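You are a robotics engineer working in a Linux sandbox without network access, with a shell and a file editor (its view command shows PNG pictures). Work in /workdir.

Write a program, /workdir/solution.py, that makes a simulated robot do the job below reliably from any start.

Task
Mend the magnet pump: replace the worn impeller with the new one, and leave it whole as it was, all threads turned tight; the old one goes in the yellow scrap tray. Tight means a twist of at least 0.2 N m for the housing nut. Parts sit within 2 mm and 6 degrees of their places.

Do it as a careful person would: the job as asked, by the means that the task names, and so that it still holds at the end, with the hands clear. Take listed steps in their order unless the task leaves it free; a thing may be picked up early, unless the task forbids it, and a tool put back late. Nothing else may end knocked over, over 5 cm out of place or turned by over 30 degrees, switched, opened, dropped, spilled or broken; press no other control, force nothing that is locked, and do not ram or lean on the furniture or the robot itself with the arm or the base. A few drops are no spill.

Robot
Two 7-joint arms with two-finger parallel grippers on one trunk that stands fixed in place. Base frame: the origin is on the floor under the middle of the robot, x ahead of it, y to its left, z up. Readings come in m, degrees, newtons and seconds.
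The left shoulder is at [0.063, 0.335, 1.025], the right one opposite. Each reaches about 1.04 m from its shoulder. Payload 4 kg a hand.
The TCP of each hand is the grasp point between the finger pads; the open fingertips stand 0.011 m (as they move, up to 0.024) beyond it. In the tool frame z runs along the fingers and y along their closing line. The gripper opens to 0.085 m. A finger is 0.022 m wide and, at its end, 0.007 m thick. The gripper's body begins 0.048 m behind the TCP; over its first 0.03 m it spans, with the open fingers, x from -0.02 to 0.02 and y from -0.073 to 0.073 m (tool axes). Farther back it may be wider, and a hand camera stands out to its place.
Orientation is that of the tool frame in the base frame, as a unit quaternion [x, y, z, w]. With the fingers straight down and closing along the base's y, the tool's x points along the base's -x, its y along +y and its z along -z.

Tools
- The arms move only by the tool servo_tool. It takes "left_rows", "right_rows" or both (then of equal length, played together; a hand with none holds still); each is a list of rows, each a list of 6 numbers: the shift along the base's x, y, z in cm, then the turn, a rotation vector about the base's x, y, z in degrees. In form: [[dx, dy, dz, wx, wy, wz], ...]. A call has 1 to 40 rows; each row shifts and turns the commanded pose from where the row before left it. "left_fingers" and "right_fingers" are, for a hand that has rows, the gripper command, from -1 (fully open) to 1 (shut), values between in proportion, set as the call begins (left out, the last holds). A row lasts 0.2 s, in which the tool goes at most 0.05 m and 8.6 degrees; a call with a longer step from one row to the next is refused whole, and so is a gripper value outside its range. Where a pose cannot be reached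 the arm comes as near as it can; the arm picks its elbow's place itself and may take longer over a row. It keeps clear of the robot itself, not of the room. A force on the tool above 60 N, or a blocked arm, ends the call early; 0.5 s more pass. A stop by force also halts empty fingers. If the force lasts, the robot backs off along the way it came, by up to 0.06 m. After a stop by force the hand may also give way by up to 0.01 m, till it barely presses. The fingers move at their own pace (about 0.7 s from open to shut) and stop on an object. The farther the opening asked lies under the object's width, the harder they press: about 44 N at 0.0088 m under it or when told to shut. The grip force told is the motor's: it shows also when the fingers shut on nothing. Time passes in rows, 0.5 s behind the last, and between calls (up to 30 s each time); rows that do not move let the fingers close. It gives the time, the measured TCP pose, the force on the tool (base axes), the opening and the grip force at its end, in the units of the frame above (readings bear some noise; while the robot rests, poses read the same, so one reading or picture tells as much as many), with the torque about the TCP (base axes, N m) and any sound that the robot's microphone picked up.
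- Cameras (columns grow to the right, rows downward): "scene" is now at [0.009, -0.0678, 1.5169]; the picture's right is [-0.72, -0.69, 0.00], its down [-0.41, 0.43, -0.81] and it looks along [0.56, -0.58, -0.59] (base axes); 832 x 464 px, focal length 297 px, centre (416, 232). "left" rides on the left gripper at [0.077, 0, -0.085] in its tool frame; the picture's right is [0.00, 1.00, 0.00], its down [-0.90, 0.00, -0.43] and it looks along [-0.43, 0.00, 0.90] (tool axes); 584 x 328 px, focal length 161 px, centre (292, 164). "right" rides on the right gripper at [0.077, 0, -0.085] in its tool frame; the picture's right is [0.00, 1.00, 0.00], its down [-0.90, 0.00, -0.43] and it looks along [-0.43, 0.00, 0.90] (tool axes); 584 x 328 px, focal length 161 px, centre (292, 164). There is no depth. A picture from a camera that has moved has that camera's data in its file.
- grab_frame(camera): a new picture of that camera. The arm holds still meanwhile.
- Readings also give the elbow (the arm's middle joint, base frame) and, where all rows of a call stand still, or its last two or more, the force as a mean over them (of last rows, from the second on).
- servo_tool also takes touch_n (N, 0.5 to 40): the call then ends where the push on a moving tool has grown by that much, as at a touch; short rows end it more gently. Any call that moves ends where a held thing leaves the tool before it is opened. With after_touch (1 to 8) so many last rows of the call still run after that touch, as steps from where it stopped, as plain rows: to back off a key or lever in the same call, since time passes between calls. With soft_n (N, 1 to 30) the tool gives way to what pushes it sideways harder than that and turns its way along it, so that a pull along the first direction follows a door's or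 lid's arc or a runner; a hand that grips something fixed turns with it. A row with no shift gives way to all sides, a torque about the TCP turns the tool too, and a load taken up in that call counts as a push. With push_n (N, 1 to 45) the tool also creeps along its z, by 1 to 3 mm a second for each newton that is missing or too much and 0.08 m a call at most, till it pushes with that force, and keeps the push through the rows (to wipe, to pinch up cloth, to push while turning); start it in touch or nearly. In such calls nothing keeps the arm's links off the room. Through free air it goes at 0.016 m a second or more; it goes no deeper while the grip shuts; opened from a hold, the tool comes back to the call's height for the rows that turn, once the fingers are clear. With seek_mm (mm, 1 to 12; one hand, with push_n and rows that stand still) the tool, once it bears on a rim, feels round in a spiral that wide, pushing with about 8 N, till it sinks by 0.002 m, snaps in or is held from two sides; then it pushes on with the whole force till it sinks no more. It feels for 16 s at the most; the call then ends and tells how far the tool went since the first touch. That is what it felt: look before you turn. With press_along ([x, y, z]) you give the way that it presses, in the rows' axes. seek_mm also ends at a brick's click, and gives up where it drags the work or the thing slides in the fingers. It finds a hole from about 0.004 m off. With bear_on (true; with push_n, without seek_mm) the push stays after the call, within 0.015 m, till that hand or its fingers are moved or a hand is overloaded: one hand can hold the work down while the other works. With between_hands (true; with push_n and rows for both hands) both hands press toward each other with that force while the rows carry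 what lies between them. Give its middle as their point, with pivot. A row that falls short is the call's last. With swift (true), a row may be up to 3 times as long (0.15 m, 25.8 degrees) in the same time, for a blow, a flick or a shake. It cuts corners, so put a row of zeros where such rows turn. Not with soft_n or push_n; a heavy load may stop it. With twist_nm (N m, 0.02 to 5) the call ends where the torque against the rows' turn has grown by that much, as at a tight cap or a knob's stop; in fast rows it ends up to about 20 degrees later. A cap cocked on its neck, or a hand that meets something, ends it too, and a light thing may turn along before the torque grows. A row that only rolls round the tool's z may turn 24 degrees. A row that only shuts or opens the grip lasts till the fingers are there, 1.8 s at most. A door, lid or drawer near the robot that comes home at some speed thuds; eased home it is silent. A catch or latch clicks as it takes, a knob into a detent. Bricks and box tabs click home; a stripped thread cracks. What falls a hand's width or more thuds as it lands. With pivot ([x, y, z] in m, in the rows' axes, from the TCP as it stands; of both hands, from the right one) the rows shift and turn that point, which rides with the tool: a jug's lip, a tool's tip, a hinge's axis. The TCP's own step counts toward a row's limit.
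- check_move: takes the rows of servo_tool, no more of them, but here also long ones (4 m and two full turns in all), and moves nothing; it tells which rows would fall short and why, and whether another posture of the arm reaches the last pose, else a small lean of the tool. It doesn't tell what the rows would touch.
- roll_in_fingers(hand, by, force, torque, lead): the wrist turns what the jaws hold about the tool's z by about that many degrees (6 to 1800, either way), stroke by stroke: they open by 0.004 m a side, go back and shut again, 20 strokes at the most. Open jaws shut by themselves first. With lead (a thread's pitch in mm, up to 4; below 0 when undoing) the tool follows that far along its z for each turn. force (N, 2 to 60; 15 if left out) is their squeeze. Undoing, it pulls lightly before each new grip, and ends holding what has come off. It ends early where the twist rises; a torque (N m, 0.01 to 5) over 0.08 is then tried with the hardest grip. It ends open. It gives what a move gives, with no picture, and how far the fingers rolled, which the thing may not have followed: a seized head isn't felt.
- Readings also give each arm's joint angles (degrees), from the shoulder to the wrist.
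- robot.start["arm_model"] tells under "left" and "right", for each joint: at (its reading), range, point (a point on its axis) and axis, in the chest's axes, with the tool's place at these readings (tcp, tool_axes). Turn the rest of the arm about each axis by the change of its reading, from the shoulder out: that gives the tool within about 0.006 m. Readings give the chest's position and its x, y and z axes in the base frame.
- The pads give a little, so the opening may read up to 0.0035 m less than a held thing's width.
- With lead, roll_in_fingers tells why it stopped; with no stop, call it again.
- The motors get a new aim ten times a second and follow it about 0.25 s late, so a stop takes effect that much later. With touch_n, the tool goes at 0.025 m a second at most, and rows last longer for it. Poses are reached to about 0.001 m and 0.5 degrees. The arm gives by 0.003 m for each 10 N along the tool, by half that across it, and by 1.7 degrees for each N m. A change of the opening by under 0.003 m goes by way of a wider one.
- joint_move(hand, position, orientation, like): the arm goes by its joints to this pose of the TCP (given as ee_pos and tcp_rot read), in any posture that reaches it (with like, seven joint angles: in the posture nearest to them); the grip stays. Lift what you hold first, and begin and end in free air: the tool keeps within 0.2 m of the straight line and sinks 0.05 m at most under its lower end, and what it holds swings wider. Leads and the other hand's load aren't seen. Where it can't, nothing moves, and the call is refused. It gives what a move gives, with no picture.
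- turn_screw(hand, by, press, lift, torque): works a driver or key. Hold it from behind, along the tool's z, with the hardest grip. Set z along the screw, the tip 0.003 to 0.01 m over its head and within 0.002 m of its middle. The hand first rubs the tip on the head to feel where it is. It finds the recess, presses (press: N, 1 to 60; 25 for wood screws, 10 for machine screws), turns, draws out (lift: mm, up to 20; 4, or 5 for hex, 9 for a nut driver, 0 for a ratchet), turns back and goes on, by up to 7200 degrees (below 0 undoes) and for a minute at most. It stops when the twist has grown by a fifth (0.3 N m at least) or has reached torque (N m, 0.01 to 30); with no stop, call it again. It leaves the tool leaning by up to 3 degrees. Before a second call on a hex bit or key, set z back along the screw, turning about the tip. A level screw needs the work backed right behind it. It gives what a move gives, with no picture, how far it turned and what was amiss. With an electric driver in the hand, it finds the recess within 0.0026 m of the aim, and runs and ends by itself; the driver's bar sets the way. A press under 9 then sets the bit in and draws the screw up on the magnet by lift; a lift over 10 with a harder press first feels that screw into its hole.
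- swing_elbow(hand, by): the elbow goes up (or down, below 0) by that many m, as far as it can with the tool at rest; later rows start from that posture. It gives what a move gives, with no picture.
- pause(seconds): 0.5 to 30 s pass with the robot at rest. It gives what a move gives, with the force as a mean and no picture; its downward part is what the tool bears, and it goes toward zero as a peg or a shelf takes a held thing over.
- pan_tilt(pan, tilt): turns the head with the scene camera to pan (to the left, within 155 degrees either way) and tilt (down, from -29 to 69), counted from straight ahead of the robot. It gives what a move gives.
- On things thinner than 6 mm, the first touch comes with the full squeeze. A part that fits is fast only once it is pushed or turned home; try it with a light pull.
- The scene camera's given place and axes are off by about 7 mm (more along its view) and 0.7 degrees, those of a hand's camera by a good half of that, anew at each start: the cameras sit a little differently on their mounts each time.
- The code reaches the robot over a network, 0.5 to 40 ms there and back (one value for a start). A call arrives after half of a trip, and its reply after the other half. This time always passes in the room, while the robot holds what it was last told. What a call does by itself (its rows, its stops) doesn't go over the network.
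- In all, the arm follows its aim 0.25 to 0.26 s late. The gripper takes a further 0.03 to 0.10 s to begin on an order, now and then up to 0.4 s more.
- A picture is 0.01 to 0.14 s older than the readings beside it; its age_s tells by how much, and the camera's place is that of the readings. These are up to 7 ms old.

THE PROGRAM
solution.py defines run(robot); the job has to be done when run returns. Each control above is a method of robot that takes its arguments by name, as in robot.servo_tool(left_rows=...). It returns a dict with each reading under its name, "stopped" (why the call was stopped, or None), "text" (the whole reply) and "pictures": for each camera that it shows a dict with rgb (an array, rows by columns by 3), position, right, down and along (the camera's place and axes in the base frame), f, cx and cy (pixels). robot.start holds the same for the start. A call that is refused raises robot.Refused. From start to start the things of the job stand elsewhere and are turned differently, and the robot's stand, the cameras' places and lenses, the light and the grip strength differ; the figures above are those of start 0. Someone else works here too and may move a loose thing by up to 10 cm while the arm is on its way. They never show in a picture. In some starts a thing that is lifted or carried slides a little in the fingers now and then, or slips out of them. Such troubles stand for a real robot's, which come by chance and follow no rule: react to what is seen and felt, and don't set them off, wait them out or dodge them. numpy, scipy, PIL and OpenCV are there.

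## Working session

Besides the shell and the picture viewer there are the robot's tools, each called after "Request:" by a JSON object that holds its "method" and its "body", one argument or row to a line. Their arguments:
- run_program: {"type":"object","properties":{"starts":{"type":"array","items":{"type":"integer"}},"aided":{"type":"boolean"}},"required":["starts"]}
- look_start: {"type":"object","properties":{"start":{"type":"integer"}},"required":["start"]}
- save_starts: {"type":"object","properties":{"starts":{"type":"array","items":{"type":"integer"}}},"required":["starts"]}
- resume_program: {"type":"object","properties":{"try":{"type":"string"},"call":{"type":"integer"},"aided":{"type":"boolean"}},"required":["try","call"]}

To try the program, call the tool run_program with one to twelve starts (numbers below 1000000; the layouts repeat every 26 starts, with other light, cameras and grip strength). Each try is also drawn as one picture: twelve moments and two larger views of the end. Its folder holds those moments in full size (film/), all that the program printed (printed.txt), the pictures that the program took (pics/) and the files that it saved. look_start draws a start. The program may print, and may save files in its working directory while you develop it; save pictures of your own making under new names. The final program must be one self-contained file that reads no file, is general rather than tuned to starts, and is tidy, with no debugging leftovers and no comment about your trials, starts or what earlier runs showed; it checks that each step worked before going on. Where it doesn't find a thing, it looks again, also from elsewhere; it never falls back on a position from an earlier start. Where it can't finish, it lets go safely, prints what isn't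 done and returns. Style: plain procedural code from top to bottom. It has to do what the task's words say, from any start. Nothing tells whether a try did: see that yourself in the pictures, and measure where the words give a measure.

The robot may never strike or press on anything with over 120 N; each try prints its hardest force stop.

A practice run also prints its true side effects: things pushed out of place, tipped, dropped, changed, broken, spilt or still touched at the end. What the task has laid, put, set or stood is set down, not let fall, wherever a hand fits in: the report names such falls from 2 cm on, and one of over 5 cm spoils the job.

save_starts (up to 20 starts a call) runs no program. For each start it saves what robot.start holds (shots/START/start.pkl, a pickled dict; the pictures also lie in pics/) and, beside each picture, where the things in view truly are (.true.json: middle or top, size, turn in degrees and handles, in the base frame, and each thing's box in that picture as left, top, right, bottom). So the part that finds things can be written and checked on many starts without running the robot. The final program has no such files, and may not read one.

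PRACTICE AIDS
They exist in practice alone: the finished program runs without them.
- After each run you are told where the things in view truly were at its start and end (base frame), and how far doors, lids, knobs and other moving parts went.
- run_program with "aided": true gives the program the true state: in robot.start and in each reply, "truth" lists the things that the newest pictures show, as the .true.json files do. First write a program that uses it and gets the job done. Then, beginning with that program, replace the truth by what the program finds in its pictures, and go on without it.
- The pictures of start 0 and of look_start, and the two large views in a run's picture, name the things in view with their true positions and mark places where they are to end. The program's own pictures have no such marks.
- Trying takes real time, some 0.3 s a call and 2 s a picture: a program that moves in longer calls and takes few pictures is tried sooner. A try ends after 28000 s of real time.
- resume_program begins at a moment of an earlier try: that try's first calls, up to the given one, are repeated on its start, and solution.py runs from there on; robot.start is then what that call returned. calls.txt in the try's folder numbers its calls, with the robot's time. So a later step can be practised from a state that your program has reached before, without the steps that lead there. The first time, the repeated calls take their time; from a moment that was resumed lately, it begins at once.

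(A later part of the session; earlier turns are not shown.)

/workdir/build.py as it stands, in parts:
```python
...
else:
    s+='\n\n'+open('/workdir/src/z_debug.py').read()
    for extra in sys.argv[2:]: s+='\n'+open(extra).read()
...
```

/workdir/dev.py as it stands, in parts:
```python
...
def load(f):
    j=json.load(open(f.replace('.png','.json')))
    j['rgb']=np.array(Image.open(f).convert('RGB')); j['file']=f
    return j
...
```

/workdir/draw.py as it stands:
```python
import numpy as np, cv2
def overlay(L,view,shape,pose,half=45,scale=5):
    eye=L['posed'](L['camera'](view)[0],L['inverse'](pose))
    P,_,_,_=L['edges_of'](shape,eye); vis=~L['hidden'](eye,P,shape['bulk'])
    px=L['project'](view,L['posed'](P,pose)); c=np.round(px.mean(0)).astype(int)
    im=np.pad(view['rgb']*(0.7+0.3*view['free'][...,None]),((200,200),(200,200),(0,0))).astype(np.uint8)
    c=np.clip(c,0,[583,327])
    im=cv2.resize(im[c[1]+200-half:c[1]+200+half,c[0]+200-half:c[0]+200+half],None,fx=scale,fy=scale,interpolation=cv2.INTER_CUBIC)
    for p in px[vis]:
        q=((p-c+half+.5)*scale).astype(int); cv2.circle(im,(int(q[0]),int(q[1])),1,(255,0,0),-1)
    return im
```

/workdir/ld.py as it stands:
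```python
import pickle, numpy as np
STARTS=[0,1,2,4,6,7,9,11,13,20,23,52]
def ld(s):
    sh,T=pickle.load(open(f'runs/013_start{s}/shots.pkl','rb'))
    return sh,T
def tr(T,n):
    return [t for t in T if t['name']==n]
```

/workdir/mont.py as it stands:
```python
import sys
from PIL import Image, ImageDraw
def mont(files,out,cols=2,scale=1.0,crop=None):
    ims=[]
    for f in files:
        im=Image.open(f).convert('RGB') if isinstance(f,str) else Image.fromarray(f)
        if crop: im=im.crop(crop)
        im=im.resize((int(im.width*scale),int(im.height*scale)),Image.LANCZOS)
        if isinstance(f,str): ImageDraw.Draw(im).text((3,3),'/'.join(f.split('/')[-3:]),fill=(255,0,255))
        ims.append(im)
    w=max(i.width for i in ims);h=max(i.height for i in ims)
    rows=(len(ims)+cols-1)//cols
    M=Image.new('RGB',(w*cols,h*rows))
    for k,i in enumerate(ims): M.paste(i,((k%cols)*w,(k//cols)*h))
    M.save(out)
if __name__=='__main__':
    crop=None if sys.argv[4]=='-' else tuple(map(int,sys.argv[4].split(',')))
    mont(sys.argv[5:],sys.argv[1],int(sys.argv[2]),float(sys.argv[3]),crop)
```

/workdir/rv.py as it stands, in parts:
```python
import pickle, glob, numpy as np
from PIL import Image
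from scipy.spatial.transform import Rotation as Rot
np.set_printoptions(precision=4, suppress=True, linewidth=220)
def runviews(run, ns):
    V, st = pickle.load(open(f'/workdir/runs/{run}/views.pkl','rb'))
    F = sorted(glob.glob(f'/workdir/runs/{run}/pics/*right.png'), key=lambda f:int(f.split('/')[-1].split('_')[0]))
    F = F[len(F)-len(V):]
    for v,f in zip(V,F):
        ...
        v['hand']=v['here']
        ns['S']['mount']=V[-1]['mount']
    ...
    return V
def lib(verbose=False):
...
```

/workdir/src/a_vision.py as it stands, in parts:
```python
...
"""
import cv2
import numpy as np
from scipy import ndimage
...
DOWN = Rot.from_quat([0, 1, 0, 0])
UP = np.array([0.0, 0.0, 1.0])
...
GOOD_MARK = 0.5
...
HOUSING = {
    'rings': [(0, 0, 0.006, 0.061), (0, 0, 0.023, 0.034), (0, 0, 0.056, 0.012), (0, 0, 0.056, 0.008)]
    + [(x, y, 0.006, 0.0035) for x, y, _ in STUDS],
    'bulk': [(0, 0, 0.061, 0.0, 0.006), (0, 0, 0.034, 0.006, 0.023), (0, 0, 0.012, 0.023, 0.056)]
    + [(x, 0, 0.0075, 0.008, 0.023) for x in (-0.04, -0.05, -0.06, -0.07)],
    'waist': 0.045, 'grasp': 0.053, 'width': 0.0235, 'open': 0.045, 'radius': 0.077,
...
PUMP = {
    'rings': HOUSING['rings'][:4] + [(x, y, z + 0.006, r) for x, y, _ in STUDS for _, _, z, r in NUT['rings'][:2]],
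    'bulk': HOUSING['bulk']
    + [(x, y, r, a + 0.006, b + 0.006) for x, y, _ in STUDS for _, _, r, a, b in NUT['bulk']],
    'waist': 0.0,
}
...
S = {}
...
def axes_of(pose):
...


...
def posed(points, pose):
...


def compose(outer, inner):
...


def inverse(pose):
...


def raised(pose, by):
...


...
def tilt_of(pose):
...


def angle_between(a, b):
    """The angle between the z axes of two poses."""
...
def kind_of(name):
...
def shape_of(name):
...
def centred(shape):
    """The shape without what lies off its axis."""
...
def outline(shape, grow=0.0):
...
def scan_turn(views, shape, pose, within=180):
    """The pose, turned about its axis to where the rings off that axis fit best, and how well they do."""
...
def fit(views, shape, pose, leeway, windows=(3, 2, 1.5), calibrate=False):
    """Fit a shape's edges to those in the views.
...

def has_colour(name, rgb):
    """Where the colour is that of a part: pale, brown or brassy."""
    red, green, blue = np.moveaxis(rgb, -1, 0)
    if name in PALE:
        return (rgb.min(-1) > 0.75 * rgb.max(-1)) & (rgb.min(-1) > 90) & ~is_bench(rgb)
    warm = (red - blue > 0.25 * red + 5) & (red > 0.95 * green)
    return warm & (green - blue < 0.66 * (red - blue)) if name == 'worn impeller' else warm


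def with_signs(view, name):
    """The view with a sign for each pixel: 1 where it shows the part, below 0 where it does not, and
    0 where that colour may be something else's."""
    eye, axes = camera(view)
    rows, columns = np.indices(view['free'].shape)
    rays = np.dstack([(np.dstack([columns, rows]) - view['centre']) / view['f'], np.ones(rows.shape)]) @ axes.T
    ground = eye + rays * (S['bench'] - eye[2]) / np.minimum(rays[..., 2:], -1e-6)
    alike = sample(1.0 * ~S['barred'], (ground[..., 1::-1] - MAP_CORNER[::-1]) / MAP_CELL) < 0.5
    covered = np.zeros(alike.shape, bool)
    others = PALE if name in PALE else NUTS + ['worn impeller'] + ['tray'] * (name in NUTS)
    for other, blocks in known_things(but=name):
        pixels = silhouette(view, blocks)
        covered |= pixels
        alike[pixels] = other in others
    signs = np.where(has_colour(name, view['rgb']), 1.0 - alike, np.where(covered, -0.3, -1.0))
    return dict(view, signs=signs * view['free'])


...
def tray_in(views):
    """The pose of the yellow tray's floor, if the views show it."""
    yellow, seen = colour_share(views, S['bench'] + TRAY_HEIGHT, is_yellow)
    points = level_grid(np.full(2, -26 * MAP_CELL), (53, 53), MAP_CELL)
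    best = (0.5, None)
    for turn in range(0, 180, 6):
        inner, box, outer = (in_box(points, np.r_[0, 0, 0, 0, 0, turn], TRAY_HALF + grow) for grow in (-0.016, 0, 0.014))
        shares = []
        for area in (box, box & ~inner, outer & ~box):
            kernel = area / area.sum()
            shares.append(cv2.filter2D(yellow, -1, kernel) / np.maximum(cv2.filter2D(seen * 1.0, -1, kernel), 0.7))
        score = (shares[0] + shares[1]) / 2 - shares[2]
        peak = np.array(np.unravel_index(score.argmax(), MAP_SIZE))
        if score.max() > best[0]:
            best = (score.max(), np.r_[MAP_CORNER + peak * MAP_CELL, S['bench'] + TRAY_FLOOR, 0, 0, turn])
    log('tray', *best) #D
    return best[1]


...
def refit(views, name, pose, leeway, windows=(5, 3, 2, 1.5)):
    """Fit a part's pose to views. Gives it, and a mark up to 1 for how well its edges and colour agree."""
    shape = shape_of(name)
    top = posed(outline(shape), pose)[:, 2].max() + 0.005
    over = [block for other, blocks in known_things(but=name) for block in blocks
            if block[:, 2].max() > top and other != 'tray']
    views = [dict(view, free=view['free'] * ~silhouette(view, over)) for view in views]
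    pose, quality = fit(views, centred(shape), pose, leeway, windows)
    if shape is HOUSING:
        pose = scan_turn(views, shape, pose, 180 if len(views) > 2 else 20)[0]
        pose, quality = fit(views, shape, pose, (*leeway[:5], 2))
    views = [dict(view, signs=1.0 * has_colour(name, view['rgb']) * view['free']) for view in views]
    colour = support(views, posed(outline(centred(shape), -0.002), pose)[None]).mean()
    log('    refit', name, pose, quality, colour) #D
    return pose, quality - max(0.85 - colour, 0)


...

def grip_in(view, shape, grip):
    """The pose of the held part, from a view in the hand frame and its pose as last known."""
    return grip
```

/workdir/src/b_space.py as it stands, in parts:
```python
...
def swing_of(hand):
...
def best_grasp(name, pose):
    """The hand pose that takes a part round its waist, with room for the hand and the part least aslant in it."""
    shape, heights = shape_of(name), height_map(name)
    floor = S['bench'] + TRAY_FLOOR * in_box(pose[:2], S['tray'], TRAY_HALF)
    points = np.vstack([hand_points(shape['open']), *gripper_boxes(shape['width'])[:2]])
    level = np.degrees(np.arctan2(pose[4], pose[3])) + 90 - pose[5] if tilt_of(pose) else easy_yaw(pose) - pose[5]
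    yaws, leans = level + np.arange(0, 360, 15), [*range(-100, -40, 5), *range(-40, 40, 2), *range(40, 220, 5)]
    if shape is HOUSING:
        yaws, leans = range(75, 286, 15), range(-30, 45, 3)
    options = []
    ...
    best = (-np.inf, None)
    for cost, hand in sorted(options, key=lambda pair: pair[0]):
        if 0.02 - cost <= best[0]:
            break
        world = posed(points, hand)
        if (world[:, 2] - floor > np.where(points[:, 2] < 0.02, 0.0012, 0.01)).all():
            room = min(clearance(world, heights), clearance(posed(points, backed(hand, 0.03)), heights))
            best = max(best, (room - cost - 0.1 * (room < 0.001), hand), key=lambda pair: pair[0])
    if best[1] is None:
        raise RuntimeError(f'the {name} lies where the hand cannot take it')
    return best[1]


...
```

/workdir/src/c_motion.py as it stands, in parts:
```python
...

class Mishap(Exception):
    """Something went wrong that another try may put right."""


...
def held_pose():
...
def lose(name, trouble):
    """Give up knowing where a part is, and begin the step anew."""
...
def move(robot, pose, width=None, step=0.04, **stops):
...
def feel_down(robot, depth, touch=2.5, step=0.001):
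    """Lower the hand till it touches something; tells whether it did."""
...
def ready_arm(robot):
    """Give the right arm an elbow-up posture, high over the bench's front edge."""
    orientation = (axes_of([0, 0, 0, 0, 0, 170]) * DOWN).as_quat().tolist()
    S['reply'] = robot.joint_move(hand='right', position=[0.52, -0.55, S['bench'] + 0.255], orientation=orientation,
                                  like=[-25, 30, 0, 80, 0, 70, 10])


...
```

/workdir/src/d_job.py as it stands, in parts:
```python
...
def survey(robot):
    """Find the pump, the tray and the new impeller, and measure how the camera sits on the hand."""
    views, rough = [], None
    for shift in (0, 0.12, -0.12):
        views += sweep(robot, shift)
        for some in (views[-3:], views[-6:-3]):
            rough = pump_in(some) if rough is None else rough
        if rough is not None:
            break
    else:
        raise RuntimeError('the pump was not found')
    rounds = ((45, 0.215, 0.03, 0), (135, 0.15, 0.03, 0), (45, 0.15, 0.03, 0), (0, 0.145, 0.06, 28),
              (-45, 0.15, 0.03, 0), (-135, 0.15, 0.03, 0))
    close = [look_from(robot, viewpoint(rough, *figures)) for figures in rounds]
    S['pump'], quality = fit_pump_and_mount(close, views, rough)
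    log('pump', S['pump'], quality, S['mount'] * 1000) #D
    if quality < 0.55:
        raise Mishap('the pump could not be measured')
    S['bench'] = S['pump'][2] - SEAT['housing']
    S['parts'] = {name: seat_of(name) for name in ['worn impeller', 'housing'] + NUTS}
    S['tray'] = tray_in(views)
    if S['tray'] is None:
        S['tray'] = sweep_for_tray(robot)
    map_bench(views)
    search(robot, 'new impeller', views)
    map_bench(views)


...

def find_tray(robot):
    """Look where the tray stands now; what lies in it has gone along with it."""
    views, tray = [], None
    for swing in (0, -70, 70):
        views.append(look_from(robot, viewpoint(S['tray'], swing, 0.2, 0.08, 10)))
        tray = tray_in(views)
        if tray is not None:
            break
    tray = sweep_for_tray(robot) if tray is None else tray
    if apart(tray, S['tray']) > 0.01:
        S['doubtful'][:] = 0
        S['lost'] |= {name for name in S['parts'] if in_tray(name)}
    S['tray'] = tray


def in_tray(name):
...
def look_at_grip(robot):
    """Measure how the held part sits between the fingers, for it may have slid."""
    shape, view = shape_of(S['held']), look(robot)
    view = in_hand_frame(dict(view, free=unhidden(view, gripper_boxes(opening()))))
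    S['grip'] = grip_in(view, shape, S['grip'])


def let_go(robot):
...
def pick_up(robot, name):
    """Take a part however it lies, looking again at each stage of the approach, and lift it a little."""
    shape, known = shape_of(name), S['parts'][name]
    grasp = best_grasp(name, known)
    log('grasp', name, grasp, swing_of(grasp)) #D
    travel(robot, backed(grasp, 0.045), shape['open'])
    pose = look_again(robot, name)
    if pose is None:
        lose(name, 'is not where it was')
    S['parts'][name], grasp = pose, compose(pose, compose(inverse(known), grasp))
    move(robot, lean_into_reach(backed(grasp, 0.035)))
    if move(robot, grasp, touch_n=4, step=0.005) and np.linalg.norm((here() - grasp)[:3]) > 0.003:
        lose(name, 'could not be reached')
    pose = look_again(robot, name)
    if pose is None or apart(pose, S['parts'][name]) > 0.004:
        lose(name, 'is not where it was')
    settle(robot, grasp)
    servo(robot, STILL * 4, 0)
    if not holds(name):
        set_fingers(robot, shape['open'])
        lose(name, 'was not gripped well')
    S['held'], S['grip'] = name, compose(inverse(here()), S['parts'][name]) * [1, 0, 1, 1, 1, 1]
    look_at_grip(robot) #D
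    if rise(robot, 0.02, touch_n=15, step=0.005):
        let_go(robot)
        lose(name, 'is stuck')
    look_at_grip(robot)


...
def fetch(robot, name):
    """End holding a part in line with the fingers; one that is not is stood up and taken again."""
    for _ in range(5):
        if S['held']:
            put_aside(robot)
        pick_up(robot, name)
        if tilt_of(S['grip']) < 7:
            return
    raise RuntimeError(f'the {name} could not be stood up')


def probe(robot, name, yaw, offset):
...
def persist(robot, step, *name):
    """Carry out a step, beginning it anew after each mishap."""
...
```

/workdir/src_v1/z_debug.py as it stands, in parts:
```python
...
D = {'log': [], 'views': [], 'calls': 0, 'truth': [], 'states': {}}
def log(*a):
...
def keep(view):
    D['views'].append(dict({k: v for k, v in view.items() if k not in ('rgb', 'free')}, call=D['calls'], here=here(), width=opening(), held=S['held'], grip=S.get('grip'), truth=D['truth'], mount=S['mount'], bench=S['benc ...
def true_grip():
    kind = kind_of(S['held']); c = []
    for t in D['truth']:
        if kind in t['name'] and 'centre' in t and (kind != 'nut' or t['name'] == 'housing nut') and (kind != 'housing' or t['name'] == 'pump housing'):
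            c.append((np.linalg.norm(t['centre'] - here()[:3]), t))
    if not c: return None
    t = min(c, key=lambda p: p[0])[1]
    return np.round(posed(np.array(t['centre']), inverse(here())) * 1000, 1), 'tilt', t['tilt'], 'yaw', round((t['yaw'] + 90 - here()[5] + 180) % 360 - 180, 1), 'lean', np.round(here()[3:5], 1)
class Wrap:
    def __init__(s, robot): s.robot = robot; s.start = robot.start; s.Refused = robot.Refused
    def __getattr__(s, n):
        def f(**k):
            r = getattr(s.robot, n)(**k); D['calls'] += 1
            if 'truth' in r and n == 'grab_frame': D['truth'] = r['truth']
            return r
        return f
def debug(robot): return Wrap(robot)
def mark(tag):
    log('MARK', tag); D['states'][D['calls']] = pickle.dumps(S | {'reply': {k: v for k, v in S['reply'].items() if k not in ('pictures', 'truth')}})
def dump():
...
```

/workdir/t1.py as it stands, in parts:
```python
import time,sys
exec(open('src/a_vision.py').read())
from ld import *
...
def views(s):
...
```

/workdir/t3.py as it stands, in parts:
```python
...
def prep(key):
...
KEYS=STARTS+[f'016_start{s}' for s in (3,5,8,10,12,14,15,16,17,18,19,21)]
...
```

```bash
cd /workdir; cat > t7.py <<'E'
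from rv import *
import pickle,sys,time
from mont import mont
from draw import overlay
L=lib(True); globals().update(L)
G=pickle.load(open('/tmp/grips.pkl','rb'))
for o in G: o['view']['rgb']=o['view']['rgb'].astype(np.float32)
MID={'nut':[0,0,.0145],'impeller':[0,0,.022],'housing':[-.008,0,.028]}
def trial(o,lee,swell):
    S['mount']=o['mount']; L['SWELL']=swell
    shape=shape_of(o['name']); sh=shape if shape is HOUSING else centred(shape)
    fits=[fit([o['view']],sh,raised(o['grip'],-d),lee,(3,2,1.5,1.5)) for d in (0,.003,.006,.009)]
    p,q=max(fits,key=lambda f:f[1])
    return p,q,(posed(np.array(MID[kind_of(o['name'])]),p)-o['centre'])*1000
if __name__=='__main__':
  sel=[o for o in G if o['run']!='015_start3'][::3]+[o for o in G if o['centre'][2]<-.034]
  for lee,sw in [((.0001,.0001,.003,.3,1,0),.0001),((.0001,.0001,.003,.3,1,0),.0003),((.0003,.0001,.003,.3,3,0),.0001),((.00003,.00003,.003,.1,.3,0),.0001),((.001,.0001,.003,.3,3,0),.0001),((0,0,.003,0,0,0),.0001)]:
    t=time.time(); R=[trial(o,lee,sw) for o in sel]; E=np.array([r[2] for r in R])
    print(lee,sw,'mean',E.mean(0).round(2),'sd',E.std(0).round(2),'max',np.abs(E).max(0).round(2),'q',np.min([r[1] for r in R]).round(2),np.mean([r[1] for r in R]).round(2),'tilt',np.max([tilt_of(r[0]) for r in R]).round(1),(time.time()-t)/len(sel))
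E
python3 t7.py
```

```text
(0.0001, 0.0001, 0.003, 0.3, 1, 0) 0.0001 mean [-0.23  0.05 -0.4 ] sd [0.49 0.39 0.58] max [1.21 0.84 1.99] q 0.64 0.81 tilt 4.4 0.07432660758495331
(0.0001, 0.0001, 0.003, 0.3, 1, 0) 0.0003 mean [-0.01  0.05 -0.55] sd [0.52 0.39 0.63] max [1.11 0.85 2.22] q 0.68 0.82 tilt 4.9 0.06814713776111603
(0.0003, 0.0001, 0.003, 0.3, 3, 0) 0.0001 mean [-0.78  0.04  0.38] sd [0.52 0.39 0.52] max [1.86 0.87 1.47] q 0.68 0.81 tilt 4.6 0.06901646256446839
(3e-05, 3e-05, 0.003, 0.1, 0.3, 0) 0.0001 mean [-0.15  0.02 -0.59] sd [0.52 0.37 0.63] max [1.19 0.8  2.24] q 0.65 0.8 tilt 4.2 0.07095983326435089
(0.001, 0.0001, 0.003, 0.3, 3, 0) 0.0001 mean [-0.91  0.04  0.58] sd [0.51 0.39 0.47] max [2.03 0.83 1.54] q 0.67 0.81 tilt 4.7 0.07199191451072692
(0, 0, 0.003, 0, 0, 0) 0.0001 mean [-0.21 -0.01 -0.61] sd [0.55 0.34 0.63] max [1.24 0.82 2.18] q 0.63 0.79 tilt 4.1 0.052485299110412595
```

```bash
cd /workdir; python3 - <<'E'
import re
s=open('src/a_vision.py').read()
i=s.index('def grip_in(')
s=s[:i]+'''def grip_in(view, shape, grip):
    """The pose of the held part, from a view in the hand frame and its pose as last known.

    One view hardly tells a shift across the fingers from one along them, so the part is taken to
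    slide the way its weight pulls; a change that is within the camera's error is taken for none.
    """
    down = axes_of(view['hand']).inv().apply(-UP) * [1, 0, 1]
    leeway = (0.0001 + 0.003 * abs(down[0]), 0.0001, 0.003, 0.3, 3, 3 * (shape is HOUSING))
    fits = []
    for slide in (0, 0.003, 0.006, 0.009):
        pose = fit([view], centred(shape), grip + np.r_[slide * down, 0, 0, 0], leeway, (4, 3, 2))[0]
        if shape is HOUSING:
            pose = scan_turn([view], shape, pose, 20)[0]
        fits.append(fit([view], shape, pose, leeway, (2, 1.5)))
    pose, quality = max(fits, key=lambda pair: pair[1])
    log('  grip', (compose(inverse(grip), pose)) * [1000, 1000, 1000, 1, 1, 1], quality) #D
    if quality < GOOD_MARK - 0.1:
        return grip
    if shape is HOUSING or angle_between(pose, grip) > 3:
        return pose
    shift = posed(shape['waist'] * UP, pose) - posed(shape['waist'] * UP, grip)
    return grip + np.r_[shift, 0, 0, 0] * (np.linalg.norm(shift) > 0.002)
'''
open('src/a_vision.py','w').write(s)
E
cat > t8.py <<'E'
from t7 import *
L['log']=lambda *a:LOG.append(a)
E=[];ims=[]
for o in G:
    LOG=[]; S['mount']=o['mount']; shape=shape_of(o['name']); t=time.time()
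    p=grip_in(o['view'],shape,o['grip']); e=(posed(np.array(MID[kind_of(o['name'])]),p)-o['centre'])*1000
    E.append(np.r_[e,LOG[0][1],LOG[0][2]])
    if o['run']=='015_start3' or (p!=o['grip']).any() or np.abs(e).max()>1.2: print(o['run'],o['i'],o['name'],'err',e.round(1),'raw',LOG[0][1].round(1),round(LOG[0][2],2),'changed' if (p!=o['grip']).any() else '',round(time.time()-t,2))
E=np.array(E); print(E.mean(0).round(2),E.std(0).round(2),E.min(0).round(2),E.max(0).round(2))
E
python3 t8.py
```

```text
015_start3 13 first nut err [ 0.2  0.3 -0.8] raw [-0.7 -0.  -2.1 -0.3  1.4 -0. ] 0.89 changed 0.09
015_start3 14 first nut err [ 0.4 -0.2 -0.7] raw [-0.9 -0.1 -2.1 -0.3  2.2 -0. ] 0.94 changed 0.1
015_start3 16 second nut err [ 0.3 -0.2  0.3] raw [-0.6 -0.1 -0.9 -0.3  1.2 -0. ] 0.9  0.1
015_start3 17 second nut err [ 0.2 -0.1  0.2] raw [-0.4 -0.3 -1.3 -0.3  0.8 -0. ] 0.79  0.09
015_start3 19 third nut err [-0.2  0.1  0.4] raw [-0.6 -0.1 -0.7 -0.   1.3 -0. ] 0.84  0.09
015_start3 20 third nut err [0.1 0.3 0.3] raw [-0.7  0.  -1.  -0.1  1.4 -0. ] 0.93  0.1
015_start3 23 housing err [-0.2  0.1 -0.2] raw [ 0.  -0.  -0.  -0.  -0.1 -0. ] 0.89 changed 0.19
015_start3 24 housing err [ 0.  -0.3  0.4] raw [ 2.1  0.3 -0.2  0.1 -2.3  5.2] 0.85 changed 0.19
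015_start3 28 worn impeller err [-0.1 -0.4  0.5] raw [-0.9 -0.3 -0.6 -0.6  1.3 -0. ] 0.88  0.1
015_start3 29 worn impeller err [ 0.1 -0.7 -0. ] raw [-0.2  0.1 -5.2 -0.5  0.3 -0. ] 0.85 changed 0.1
015_start3 32 new impeller err [-0.3 -0.2 -0.2] raw [ 0.8  0.7  0.9 -0.5 -0.  -0. ] 0.77  0.09
015_start3 35 housing err [-0.8  0.2 -0.4] raw [ 0.2  0.2 -0.2  0.2 -0.2  2.1] 0.87 changed 0.17
015_start3 38 first nut err [-0.9 -0.2 -0.2] raw [ 0.4  0.1  0.3  0.1 -0.8  0. ] 0.87  0.1
015_start3 41 second nut err [ 0.5 -0.2  0.6] raw [ 0.5  0.1  0.1  0.4 -1.1  0. ] 0.85  0.09
015_start3 44 third nut err [-0.1  0.4  0.2] raw [ 1.  -0.1 -2.8  0.  -2.4  0. ] 0.87 changed 0.09
016_start3 16 new impeller err [-1.5  0.5  0.6] raw [ 0.7  0.6  1.5 -0.8  0.3 -0. ] 0.75 changed 0.1
016_start5 35 new impeller err [-0.3  0.9  0.2] raw [ 0.5 -0.3 -7.1  0.3 -0.  -0. ] 0.73 changed 0.09
016_start5 36 new impeller err [-0.  -0.1 -0.2] raw [ 0.3 -0.2 -7.5 -0.1  0.2  0. ] 0.86 changed 0.1
016_start5 48 new impeller err [-0.1  0.3 -0. ] raw [ 0.  -0.3 -3.8 -0.4  0.4 -0. ] 0.89 changed 0.09
016_start10 28 new impeller err [ 0.2  0.  -1. ] raw [ 0.3 -0.4 -7.8  0.1 -0.4 -0. ] 0.83 changed 0.11
016_start10 29 new impeller err [-1.2 -0.3  0.4] raw [ 1.7 -0.2 -5.6  0.1  0.4 -0. ] 0.87 changed 0.11
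016_start10 30 new impeller err [ 0.2 -0.3  0.1] raw [ 0.2  0.1 -6.7 -0.   0.4 -0. ] 0.85 changed 0.1
016_start14 21 new impeller err [ 0.6  0.6 -2. ] raw [-0.5  0.3 -2.3  0.4  0.8 -0. ] 0.82 changed 0.1
016_start15 51 new impeller err [-1.2  0.4 -0.3] raw [-0.3  0.3  0.2  0.1  0.7 -0. ] 0.86  0.1
016_start19 15 new impeller err [-1.3 -0.1 -0. ] raw [-0.7 -0.3  0.6 -0.3  1.2  0. ] 0.79  0.1
016_start19 41 new impeller err [-1.5  0.2  0.2] raw [-0.6  0.1  0.7  0.1  1.1 -0. ] 0.78  0.1
016_start19 42 new impeller err [-1.5  0.4  0.8] raw [-0.7  0.2  0.5  0.5  0.9 -0. ] 0.76  0.1
[-0.27  0.02 -0.14 -0.05  0.01 -0.22  0.01  0.53  0.03  0.8 ] [0.51 0.35 0.38 0.42 0.26 1.24 0.33 0.49 0.37 0.06] [-1.51 -0.82 -2.02 -0.96 -0.63 -7.75 -1.09 -2.36 -0.05  0.62] [0.9  0.89 1.   2.1  0.76 1.48 1.02 2.16 5.22 0.94]
```

```bash
cd /workdir; cat > t8.py <<'E'
from t7 import *
ims=[]
for o in G:
    if o['run']!='015_start3': continue
    S['mount']=o['mount']; shape=shape_of(o['name'])
    p=grip_in(o['view'],shape,o['grip'])
    if o['name']=='housing': print('true turn',o['yaw']+90,'est',compose(o['here'],p),o['tilt'])
    if o['i'] in (13,44,23,24,35,29): ims.append(overlay(L,o['view'],shape,p,*((100,2) if o['name']=='housing' else (40,5))))
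mont(ims,'pics/a.png',3)
E
python3 t8.py | grep true
```

```text
true turn 0.0 est [ 0.7112 -0.1591  0.8048 -0.0288 -0.0746 -0.147 ] 0
true turn -9.0 est [ 0.6131 -0.4703  0.7368 -0.8739 -2.3288 -8.8132] 3
true turn 2.0 est [ 0.71   -0.16    0.8107  0.0299 -0.4189  1.8248] 1
```

View /workdir/pics/a.png

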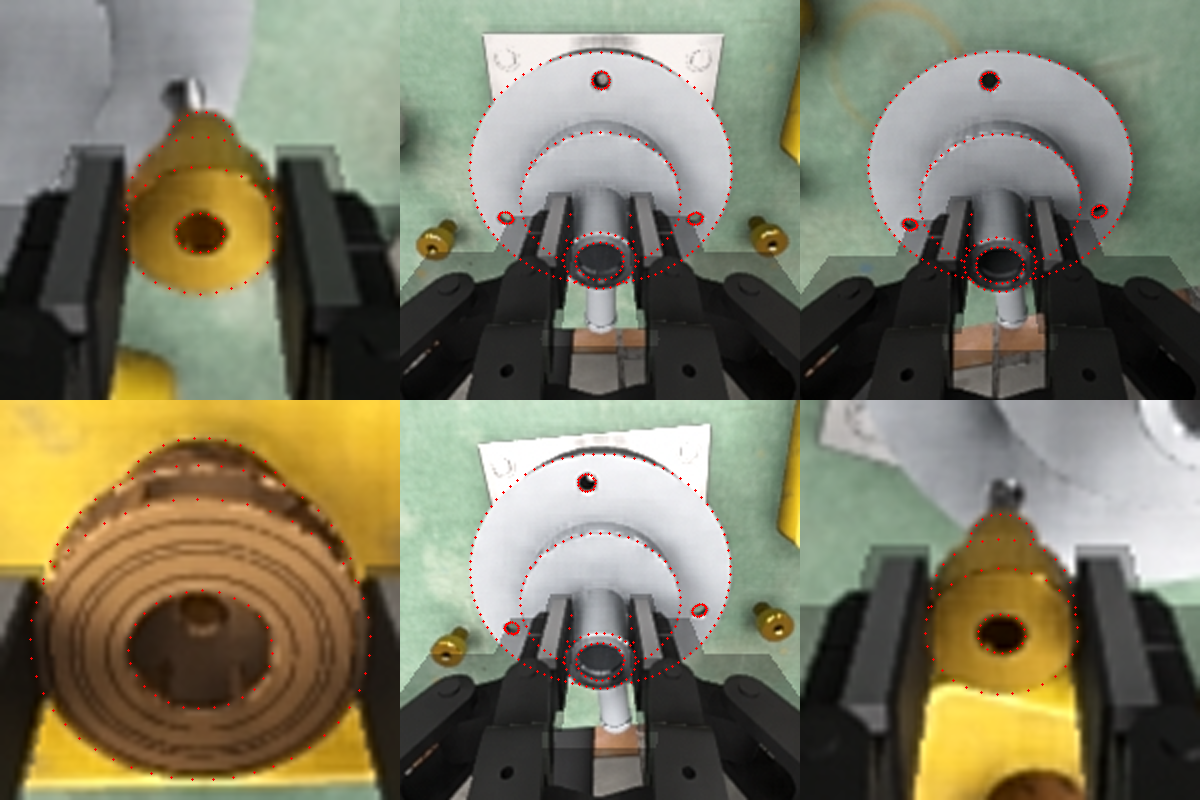

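```bash
cd /workdir; rm -f /tmp/prep_*.pkl; cat > t9.py <<'E'
from t3 import *
L['log']=lambda *a:None
for key in KEYS:
    V,T=prep(key)
E
time python3 t9.py
```

```text
pump [ 0.7104 -0.21    0.7851  0.      0.      0.0446] 0.8626513702995539
pump [ 0.7101 -0.1598  0.7856  0.      0.     -0.0171] 0.774468085106383
pump [ 0.7103 -0.16    0.7847  0.      0.      0.039 ] 0.7729160012775471
pump [ 0.7103 -0.1597  0.785   0.      0.      0.0323] 0.7857142857142857
pump [ 0.71   -0.1601  0.7851  0.      0.     -0.0128] 0.6394904458598726
pump [ 0.7102 -0.2601  0.7851  0.      0.     -0.0018] 0.8351437699680511
pump [ 0.71   -0.1599  0.7851  0.      0.     -0.0036] 0.6750407830342577
pump [ 0.71   -0.26    0.7849  0.      0.      0.0504] 0.7000622277535781
pump [ 0.71   -0.1598  0.7849  0.      0.      0.031 ] 0.727123647097409
pump [ 0.7101 -0.2599  0.7843  0.      0.      0.0319] 0.629451395572666
pump [ 0.7104 -0.21    0.7855  0.      0.     -0.0512] 0.6221045665122436
pump [ 0.71   -0.2097  0.7851  0.      0.      0.0094] 0.7665471144440822
pump [ 0.7104 -0.16    0.7847  0.      0.      0.0167] 0.6993121519816574
pump [ 0.71   -0.1602  0.785   0.      0.     -0.0342] 0.8022838499184339
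pump [ 0.71   -0.1599  0.7847  0.      0.     -0.0294] 0.7667958656330749
pump [ 0.7101 -0.1599  0.7848  0.      0.      0.0174] 0.7585539057456423
pump [ 0.7103 -0.26    0.785   0.      0.      0.0041] 0.7691067397613673
pump [ 0.7101 -0.1601  0.7848  0.      0.      0.0115] 0.8103112840466926
pump [ 0.7102 -0.16    0.7847  0.      0.      0.0037] 0.7465483234714004
pump [ 0.7102 -0.2099  0.7854  0.      0.      0.0117] 0.6665591744598517
pump [ 0.7102 -0.1598  0.7847  0.      0.     -0.0206] 0.70808871493803
pump [ 0.7099 -0.1603  0.7852  0.      0.     -0.0647] 0.45553002953724975
pump [ 0.7102 -0.2599  0.785   0.      0.      0.0135] 0.7771541762958072
pump [ 0.7103 -0.1598  0.7851  0.      0.      0.1063] 0.6785830354241144
real	0m53.490s
user	1m6.598s
sys	0m1.726s
```

```bash
cd /workdir; cat > t9.py <<'E'
from t3 import *
from draw import overlay
L['log']=lambda *a:None
ims=[]
for key in ('016_start18','016_start12'):
    V,T=prep(key)
    ims+=[overlay(L,V[i],PUMP,S['pump'],100,2) for i in (6,8,9)]
mont(ims,'pics/a.png',3)
E
time python3 t9.py
```

```text
real	0m1.309s
user	0m1.389s
sys	0m0.121s
```

View /workdir/pics/a.png

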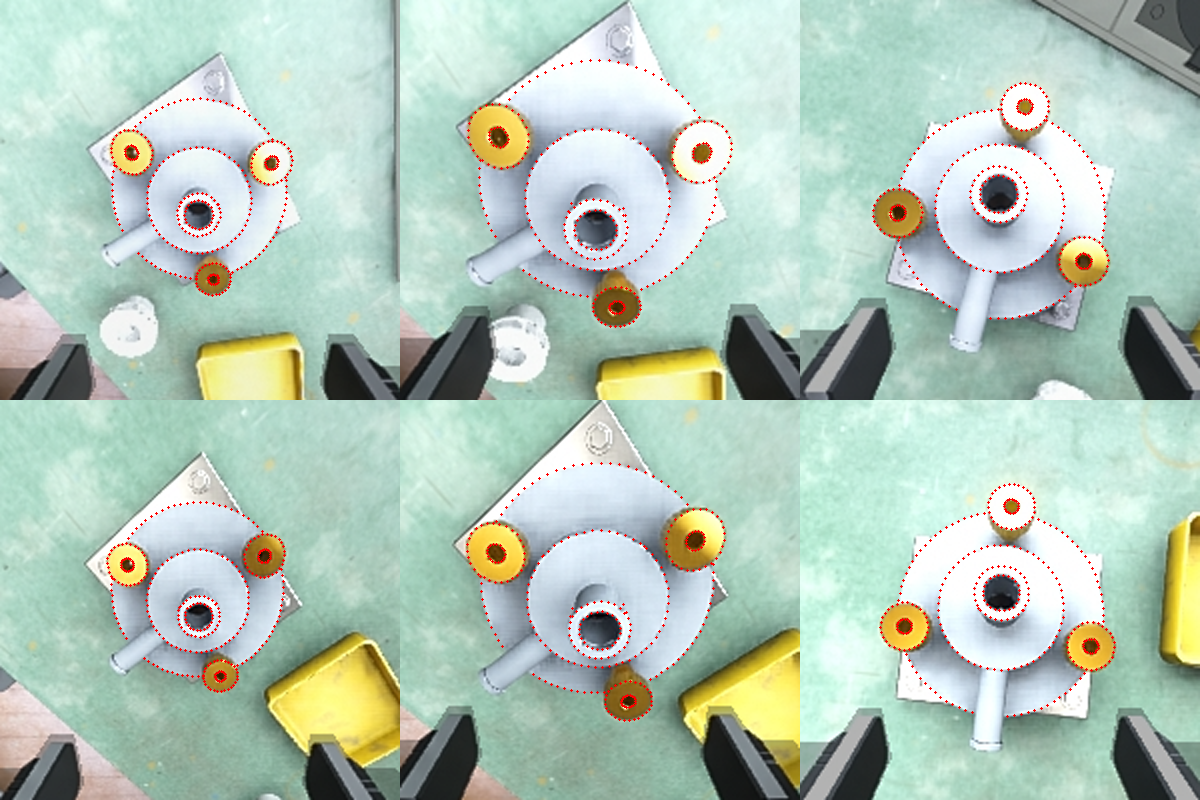

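```bash
cd /workdir; python3 - <<'E'
def sub(f,a,b,n=1):
    s=open(f).read(); assert s.count(a)>=1,(f,a); assert n==0 or s.count(a)==n,(f,a,s.count(a)); open(f,'w').write(s.replace(a,b))
A,B,C,Dj='src/a_vision.py','src/b_space.py','src/c_motion.py','src/d_job.py'
sub(A,'''def has_colour(name, rgb):''','''def is_glare(rgb):
    return rgb[..., :2].min(-1) > 240


def has_colour(name, rgb):''')
sub(A,'''    signs = np.where(has_colour(name, view['rgb']), 1.0 - alike, np.where(covered, -0.3, -1.0))
''','''    against = np.where(covered, -0.3, -1.0) * ~is_glare(view['rgb'])
    signs = np.where(has_colour(name, view['rgb']), 1.0 - alike, against)
''')
sub(A,'''    views = [dict(view, signs=1.0 * has_colour(name, view['rgb']) * view['free']) for view in views]
''','''    views = [dict(view, signs=1.0 * (has_colour(name, view['rgb']) | is_glare(view['rgb'])) * view['free'])
             for view in views]
''')
sub(A,'''    log('    refit', name, pose, quality, colour) #D
    return pose, quality - max(0.85 - colour, 0)
''','''    sunk = S['bench'] - 0.002 - posed(outline(shape), pose)[:, 2].min()
    log('    refit', name, pose, quality, colour, sunk) #D
    return pose, quality - max(0.85 - colour, 0) - 30 * max(sunk, 0)
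''')
sub(B,'''    """The hand pose that takes a part round its waist, with room for the hand and the part least aslant in it."""''',
'''    """The hand pose that takes a part round its waist with most room and least aslant; None if none does."""''')
sub(B,'''    if best[1] is None:
        raise RuntimeError(f'the {name} lies where the hand cannot take it')
    return best[1]
''','''    return best[1]
''')
sub(Dj,'''    log('grasp', name, grasp, swing_of(grasp)) #D
''','''    if grasp is None:
        lose(name, 'lies where the hand cannot take it')
    log('grasp', name, grasp, swing_of(grasp)) #D
''')
sub(Dj,'''        find_tray(robot)
    fetch(robot, name)
''','''        find_tray(robot)
        if in_tray(name) and best_grasp(name, S['parts'][name]) is None:
            return
    fetch(robot, name)
''')
sub(Dj,"if quality < 0.55:","if quality < 0.35:")
sub(C,"class Mishap(Exception):","class Mishap(RuntimeError):")
sub(C,'''    orientation = (axes_of([0, 0, 0, 0, 0, 170]) * DOWN).as_quat().tolist()
    S['reply'] = robot.joint_move(hand='right', position=[0.52, -0.55, S['bench'] + 0.255], orientation=orientation,
                                  like=[-25, 30, 0, 80, 0, 70, 10])
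''','''    pose = np.r_[0.52, -0.55, S['bench'] + 0.255, 0, 0, 170]
    try:
        S['reply'] = robot.joint_move(hand='right', position=pose[:3].tolist(), like=[-25, 30, 0, 80, 0, 70, 10],
                                      orientation=(axes_of(pose) * DOWN).as_quat().tolist())
    except robot.Refused:
        move(robot, pose)
''')
sub(Dj,'''    try:
        if S['held']:
            persist(robot, put_aside)
    except (RuntimeError, robot.Refused):
        if S['held']:
            feel_down(robot, 0.2, step=0.005)
            let_go(robot)
    set_fingers''','''    if S['held']:
        with suppress(RuntimeError, robot.Refused):
            persist(robot, put_aside)
    if S['held']:
        S['held'] = None
        feel_down(robot, 0.2, step=0.005)
    set_fingers''')
sub(A,"import cv2\n","from contextlib import suppress\n\nimport cv2\n")
sub(Dj,'''    S['grip'] = grip_in(view, shape, S['grip'])
''','''    S['grip'] = grip_in(view, shape, S['grip'])
    log('  held', S['held'], S['grip'] * [1000, 1000, 1000, 1, 1, 1], true_pose(S['held'], held_pose())) #D
''')
s=open('src/z_debug.py').read()
i=s.index('def true_grip'); j=s.index('class Wrap')
s=s[:i]+'''def true_pose(name, pose):
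    kind = kind_of(name); mid = posed(np.array({'nut': [0, 0, .0145], 'impeller': [0, 0, .022], 'housing': [-.008, 0, .028]}[kind]), pose)
    c = [t for t in D['truth'] if t['name'] == {'nut': 'housing nut', 'housing': 'pump housing'}.get(kind, name) and 'centre' in t]
    if not c: return ''
    t = min(c, key=lambda t: np.linalg.norm(t['centre'] - mid))
    return 'ERR %s tilt %.0f/%s turn %.1f/%s' % (np.round((mid - t['centre']) * 1000, 1), tilt_of(pose), t['tilt'], pose[5], t['yaw'] + 90)
'''+s[j:]
s=s.replace("def mark(tag):\n    log('MARK', tag)","def mark(*tag):\n    log('MARK', *tag)")
s=s.replace("mount=S['mount'], bench=S['bench']))","mount=S['mount'], bench=S['bench'], state=pickle.dumps({k: S[k] for k in ('parts', 'lost', 'pump', 'tray', 'greenness') if k in S})))")
open('src/z_debug.py','w').write(s)
E
grep -n "worn" runs/015_start3/printed.txt | head -3; python3 - <<'E'
import pickle
V,_=pickle.load(open('/workdir/runs/015_start3/views.pkl','rb'))
print([t['name'] for t in V[28]['truth']])
E
python3 build.py dev; python3 -m pyflakes solution.py 2>/dev/null | head
```

```text
['new impeller', 'pump housing', 'housing nut', 'housing nut', 'housing nut', 'worn impeller', 'yellow scrap tray', 'scrap tray', 'leaflet', 'drive shaft', 'winch drum', 'tailing jaw', 'crown ring', 'line feeder', 'gear pin', 'winch parts block']
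1469 lines
```

Request:
{"method": "run_program", "body": {
  "starts": [3,8,10,12,18,1],
  "aided": true
}}

```text
start 3: the program ran to its end; ended at 1395 s after 747 calls; force stops 0; side effects: none; picture: runs/017_start3/film.png
truly, at the start (base frame, m): new impeller middle [0.714, -0.003, 0.747], turned 51.0 degrees; pump housing middle [0.702, -0.16, 0.813], turned -90.0 degrees; housing nut middle [0.76, -0.16, 0.805], turned -90.0 degrees; housing nut middle [0.693, -0.113, 0.805], turned -90.0 degrees; housing nut middle [0.693, -0.207, 0.805], turned -90.0 degrees; yellow scrap tray top [0.75, -0.35, 0.729], turned -90.0 degrees; crown ring middle [0.575, 0.2, 0.734], turned -90.0 degrees; tailing jaw middle [0.67, 0.205, 0.739], turned -90.0 degrees; line feeder middle [0.59, 0.307, 0.759], turned -90.0 degrees; drive shaft middle [0.59, 0.38, 0.799], turned -90.0 degrees; winch drum middle [0.805, 0.195, 0.765], turned -90.0 degrees; winch parts block middle [0.59, 0.39, 0.748], turned -90.0 degrees
truly, at the end (base frame, m): new impeller middle [0.71, -0.16, 0.779], turned 38.0 degrees; pump housing middle [0.702, -0.16, 0.813], turned -89.0 degrees; housing nut middle [0.76, -0.16, 0.805], turned 18.0 degrees; housing nut middle [0.693, -0.113, 0.805], turned 19.0 degrees; housing nut middle [0.693, -0.207, 0.805], turned 13.0 degrees; worn impeller middle [0.748, -0.35, 0.751], turned -106.0 degrees; yellow scrap tray top [0.75, -0.35, 0.729], turned -90.0 degrees; scrap tray middle [0.75, -0.35, 0.74], turned -90.0 degrees; leaflet middle [0.946, -0.285, 0.858], turned -92.0 degrees; drive shaft middle [0.59, 0.38, 0.799], turned -90.0 degrees; line feeder middle [0.59, 0.307, 0.759], turned -90.0 degrees; gear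 pin middle [0.59, 0.43, 0.742], turned -90.0 degrees; winch parts block middle [0.59, 0.39, 0.748], turned -90.0 degrees
The pump is mended.
t 1391.7 calls 745

start 8: the program ran to its end; ended at 1420 s after 791 calls; force stops 0; side effects: none; picture: runs/017_start8/film.png
truly, at the start (base frame, m): new impeller middle [0.608, -0.4, 0.747], turned 77.0 degrees; pump housing middle [0.702, -0.16, 0.813], turned -90.0 degrees; housing nut middle [0.76, -0.16, 0.805], turned -90.0 degrees; housing nut middle [0.693, -0.113, 0.805], turned -90.0 degrees; housing nut middle [0.693, -0.207, 0.805], turned -90.0 degrees; yellow scrap tray top [0.75, -0.35, 0.729], turned -90.0 degrees; crown ring middle [0.575, 0.2, 0.734], turned -90.0 degrees; line feeder middle [0.59, 0.307, 0.759], turned -90.0 degrees
truly, at the end (base frame, m): new impeller middle [0.709, -0.16, 0.779], turned 143.0 degrees; pump housing middle [0.702, -0.16, 0.813], turned -90.0 degrees; housing nut middle [0.76, -0.16, 0.805], turned 22.0 degrees; housing nut middle [0.693, -0.113, 0.805], turned 15.0 degrees; housing nut middle [0.693, -0.207, 0.805], turned 13.0 degrees; worn impeller middle [0.747, -0.35, 0.751], turned -106.0 degrees; yellow scrap tray top [0.75, -0.35, 0.729], turned -90.0 degrees; scrap tray middle [0.75, -0.35, 0.74], turned -90.0 degrees; drive shaft middle [0.59, 0.38, 0.799], turned -90.0 degrees; leaflet middle [1.018, -0.239, 0.858], turned -76.0 degrees; line feeder middle [0.59, 0.307, 0.759], turned -90.0 degrees; winch parts block middle [0.59, 0.39, 0.748], turned -90.0 degrees
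Trying again: the housing is not where it was.
The pump is mended.
t 1416.8 calls 789

start 10: the program ran to its end; ended at 894 s after 431 calls; force stops 0; side effects: none; picture: runs/017_start10/film.png
truly, at the start (base frame, m): new impeller middle [0.681, -0.056, 0.747], turned -50.0 degrees; pump housing middle [0.702, -0.16, 0.813], turned -90.0 degrees; housing nut middle [0.76, -0.16, 0.805], turned -90.0 degrees; housing nut middle [0.693, -0.113, 0.805], turned -90.0 degrees; housing nut middle [0.693, -0.207, 0.805], turned -90.0 degrees; yellow scrap tray top [0.741, -0.306, 0.729], turned -14.0 degrees; crown ring middle [0.575, 0.2, 0.734], turned -90.0 degrees; line feeder middle [0.59, 0.307, 0.759], turned -90.0 degrees; tailing jaw middle [0.67, 0.205, 0.739], turned -90.0 degrees; drive shaft middle [0.59, 0.38, 0.799], turned -90.0 degrees
truly, at the end (base frame, m): new impeller middle [0.681, -0.056, 0.747], turned -50.0 degrees; pump housing middle [0.646, -0.193, 0.817], turned -19.0 degrees; housing nut middle [0.611, -0.278, 0.739], turned -46.0 degrees; housing nut middle [0.597, -0.055, 0.739], turned -35.0 degrees; housing nut middle [0.6, -0.351, 0.739], turned -54.0 degrees; worn impeller middle [0.71, -0.159, 0.779], turned -118.0 degrees; yellow scrap tray top [0.741, -0.306, 0.729], turned -14.0 degrees; scrap tray middle [0.741, -0.306, 0.74], turned -14.0 degrees; drive shaft middle [0.59, 0.38, 0.799], turned -90.0 degrees; leaflet middle [0.987, -0.178, 0.858], turned -99.0 degrees; line feeder middle [0.59, 0.307, 0.759], turned -90.0 degrees; gear pin middle [0.59, 0.43, 0.742], turned -90.0 degrees; winch parts block middle [0.59, 0.39, 0.748], turned -90.0 degrees
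Trying again: the housing is not where it was.
Trying again: the arm did not get where it was sent.
Trying again: the arm met something on its way.
Stopped: the housing was not found. Not done: take_off housing, scrap worn impeller, put_in new impeller, put_in housing, screw_on first nut, screw_on second nut, screw_on third nut, tighten first nut, tighten second nut, tighten third nut, check_scrap worn impeller
t 890.0 calls 429

start 12: the program ran to its end; ended at 1820 s after 1183 calls; force stops 0; side effects: none; picture: runs/017_start12/film.png
truly, at the start (base frame, m): new impeller middle [0.613, -0.527, 0.747], turned -110.0 degrees; pump housing middle [0.702, -0.26, 0.813], turned -90.0 degrees; housing nut middle [0.76, -0.26, 0.805], turned -90.0 degrees; housing nut middle [0.693, -0.213, 0.805], turned -90.0 degrees; housing nut middle [0.693, -0.307, 0.805], turned -90.0 degrees; yellow scrap tray top [0.75, -0.45, 0.729], turned -90.0 degrees; crown ring middle [0.575, 0.1, 0.734], turned -90.0 degrees; line feeder middle [0.59, 0.207, 0.759], turned -90.0 degrees; tailing jaw middle [0.67, 0.105, 0.739], turned -90.0 degrees; drive shaft middle [0.59, 0.28, 0.799], turned -90.0 degrees
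truly, at the end (base frame, m): new impeller middle [0.709, -0.26, 0.779], turned -39.0 degrees; pump housing middle [0.703, -0.261, 0.813], turned -90.0 degrees; housing nut middle [0.76, -0.26, 0.805], turned 12.0 degrees; housing nut middle [0.693, -0.213, 0.805], turned -10.0 degrees; housing nut middle [0.693, -0.307, 0.805], turned 101.0 degrees; worn impeller middle [0.747, -0.451, 0.751], turned -165.0 degrees; yellow scrap tray top [0.75, -0.45, 0.729], turned -90.0 degrees; scrap tray middle [0.75, -0.45, 0.74], turned -90.0 degrees; drive shaft middle [0.59, 0.28, 0.799], turned -90.0 degrees; leaflet middle [1.04, -0.335, 0.858], turned -86.0 degrees; winch parts block middle [0.59, 0.29, 0.748], turned -90.0 degrees; line feeder middle [0.59, 0.207, 0.759], turned -90.0 degrees
Trying again: the housing slipped out of the fingers.
Trying again: the housing does not go on.
Trying again: the housing does not go on.
Trying again: the housing does not go on.
Trying again: the housing does not go on.
Trying again: the housing slipped out of the fingers.
Trying again: the third nut is not where it was.
The pump is mended.
t 1817.4 calls 1181

start 18: the program ran to its end; ended at 1394 s after 762 calls; force stops 0; side effects: none; picture: runs/017_start18/film.png
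truly, at the start (base frame, m): new impeller middle [0.587, -0.235, 0.747], turned 27.0 degrees; pump housing middle [0.702, -0.16, 0.813], turned -90.0 degrees; housing nut middle [0.76, -0.16, 0.805], turned -90.0 degrees; housing nut middle [0.693, -0.113, 0.805], turned -90.0 degrees; housing nut middle [0.693, -0.207, 0.805], turned -90.0 degrees; yellow scrap tray top [0.646, -0.382, 0.729], turned -112.0 degrees; scrap tray middle [0.646, -0.382, 0.74], turned -112.0 degrees; crown ring middle [0.575, 0.2, 0.734], turned -90.0 degrees; line feeder middle [0.59, 0.307, 0.759], turned -90.0 degrees; drive shaft middle [0.59, 0.38, 0.799], turned -90.0 degrees; tailing jaw middle [0.67, 0.205, 0.739], turned -90.0 degrees
truly, at the end (base frame, m): new impeller middle [0.71, -0.16, 0.779], turned 77.0 degrees; pump housing middle [0.702, -0.159, 0.813], turned -90.0 degrees; housing nut middle [0.76, -0.16, 0.805], turned -150.0 degrees; housing nut middle [0.693, -0.113, 0.805], turned 7.0 degrees; housing nut middle [0.693, -0.207, 0.805], turned 9.0 degrees; worn impeller middle [0.645, -0.38, 0.751], turned -95.0 degrees; yellow scrap tray top [0.646, -0.382, 0.729], turned -112.0 degrees; scrap tray middle [0.646, -0.382, 0.74], turned -112.0 degrees; drive shaft middle [0.59, 0.38, 0.799], turned -90.0 degrees; line feeder middle [0.59, 0.307, 0.759], turned -90.0 degrees; winch parts block middle [0.59, 0.39, 0.748], turned -90.0 degrees
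The pump is mended.
t 1391.2 calls 760

start 1: the program ran to its end; ended at 1427 s after 786 calls; force stops 0; side effects: none; picture: runs/017_start1/film.png
truly, at the start (base frame, m): new impeller middle [0.63, -0.401, 0.747], turned -27.0 degrees; pump housing middle [0.702, -0.16, 0.813], turned -90.0 degrees; housing nut middle [0.76, -0.16, 0.805], turned -90.0 degrees; housing nut middle [0.693, -0.113, 0.805], turned -90.0 degrees; housing nut middle [0.693, -0.207, 0.805], turned -90.0 degrees; yellow scrap tray top [0.75, -0.35, 0.729], turned -90.0 degrees; crown ring middle [0.575, 0.2, 0.734], turned -90.0 degrees; line feeder middle [0.59, 0.307, 0.759], turned -90.0 degrees; scrap tray middle [0.75, -0.35, 0.74], turned -90.0 degrees; tailing jaw middle [0.67, 0.205, 0.739], turned -90.0 degrees; drive shaft middle [0.59, 0.38, 0.799], turned -90.0 degrees
truly, at the end (base frame, m): new impeller middle [0.711, -0.16, 0.779], turned 41.0 degrees; pump housing middle [0.701, -0.16, 0.813], turned -90.0 degrees; housing nut middle [0.76, -0.16, 0.805], turned 27.0 degrees; housing nut middle [0.693, -0.113, 0.805], turned 3.0 degrees; housing nut middle [0.693, -0.207, 0.805], turned -12.0 degrees; worn impeller middle [0.74, -0.351, 0.751], turned -107.0 degrees; yellow scrap tray top [0.75, -0.35, 0.729], turned -90.0 degrees; scrap tray middle [0.75, -0.35, 0.74], turned -90.0 degrees; leaflet middle [0.997, -0.273, 0.858], turned -75.0 degrees; drive shaft middle [0.59, 0.38, 0.799], turned -90.0 degrees; line feeder middle [0.59, 0.307, 0.759], turned -90.0 degrees; gear pin middle [0.59, 0.43, 0.742], turned -90.0 degrees; winch parts block middle [0.59, 0.39, 0.748], turned -90.0 degrees
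Trying again: the housing is not where it was.
Trying again: the second nut slipped out of the fingers.
The pump is mended.
t 1424.0 calls 784
```

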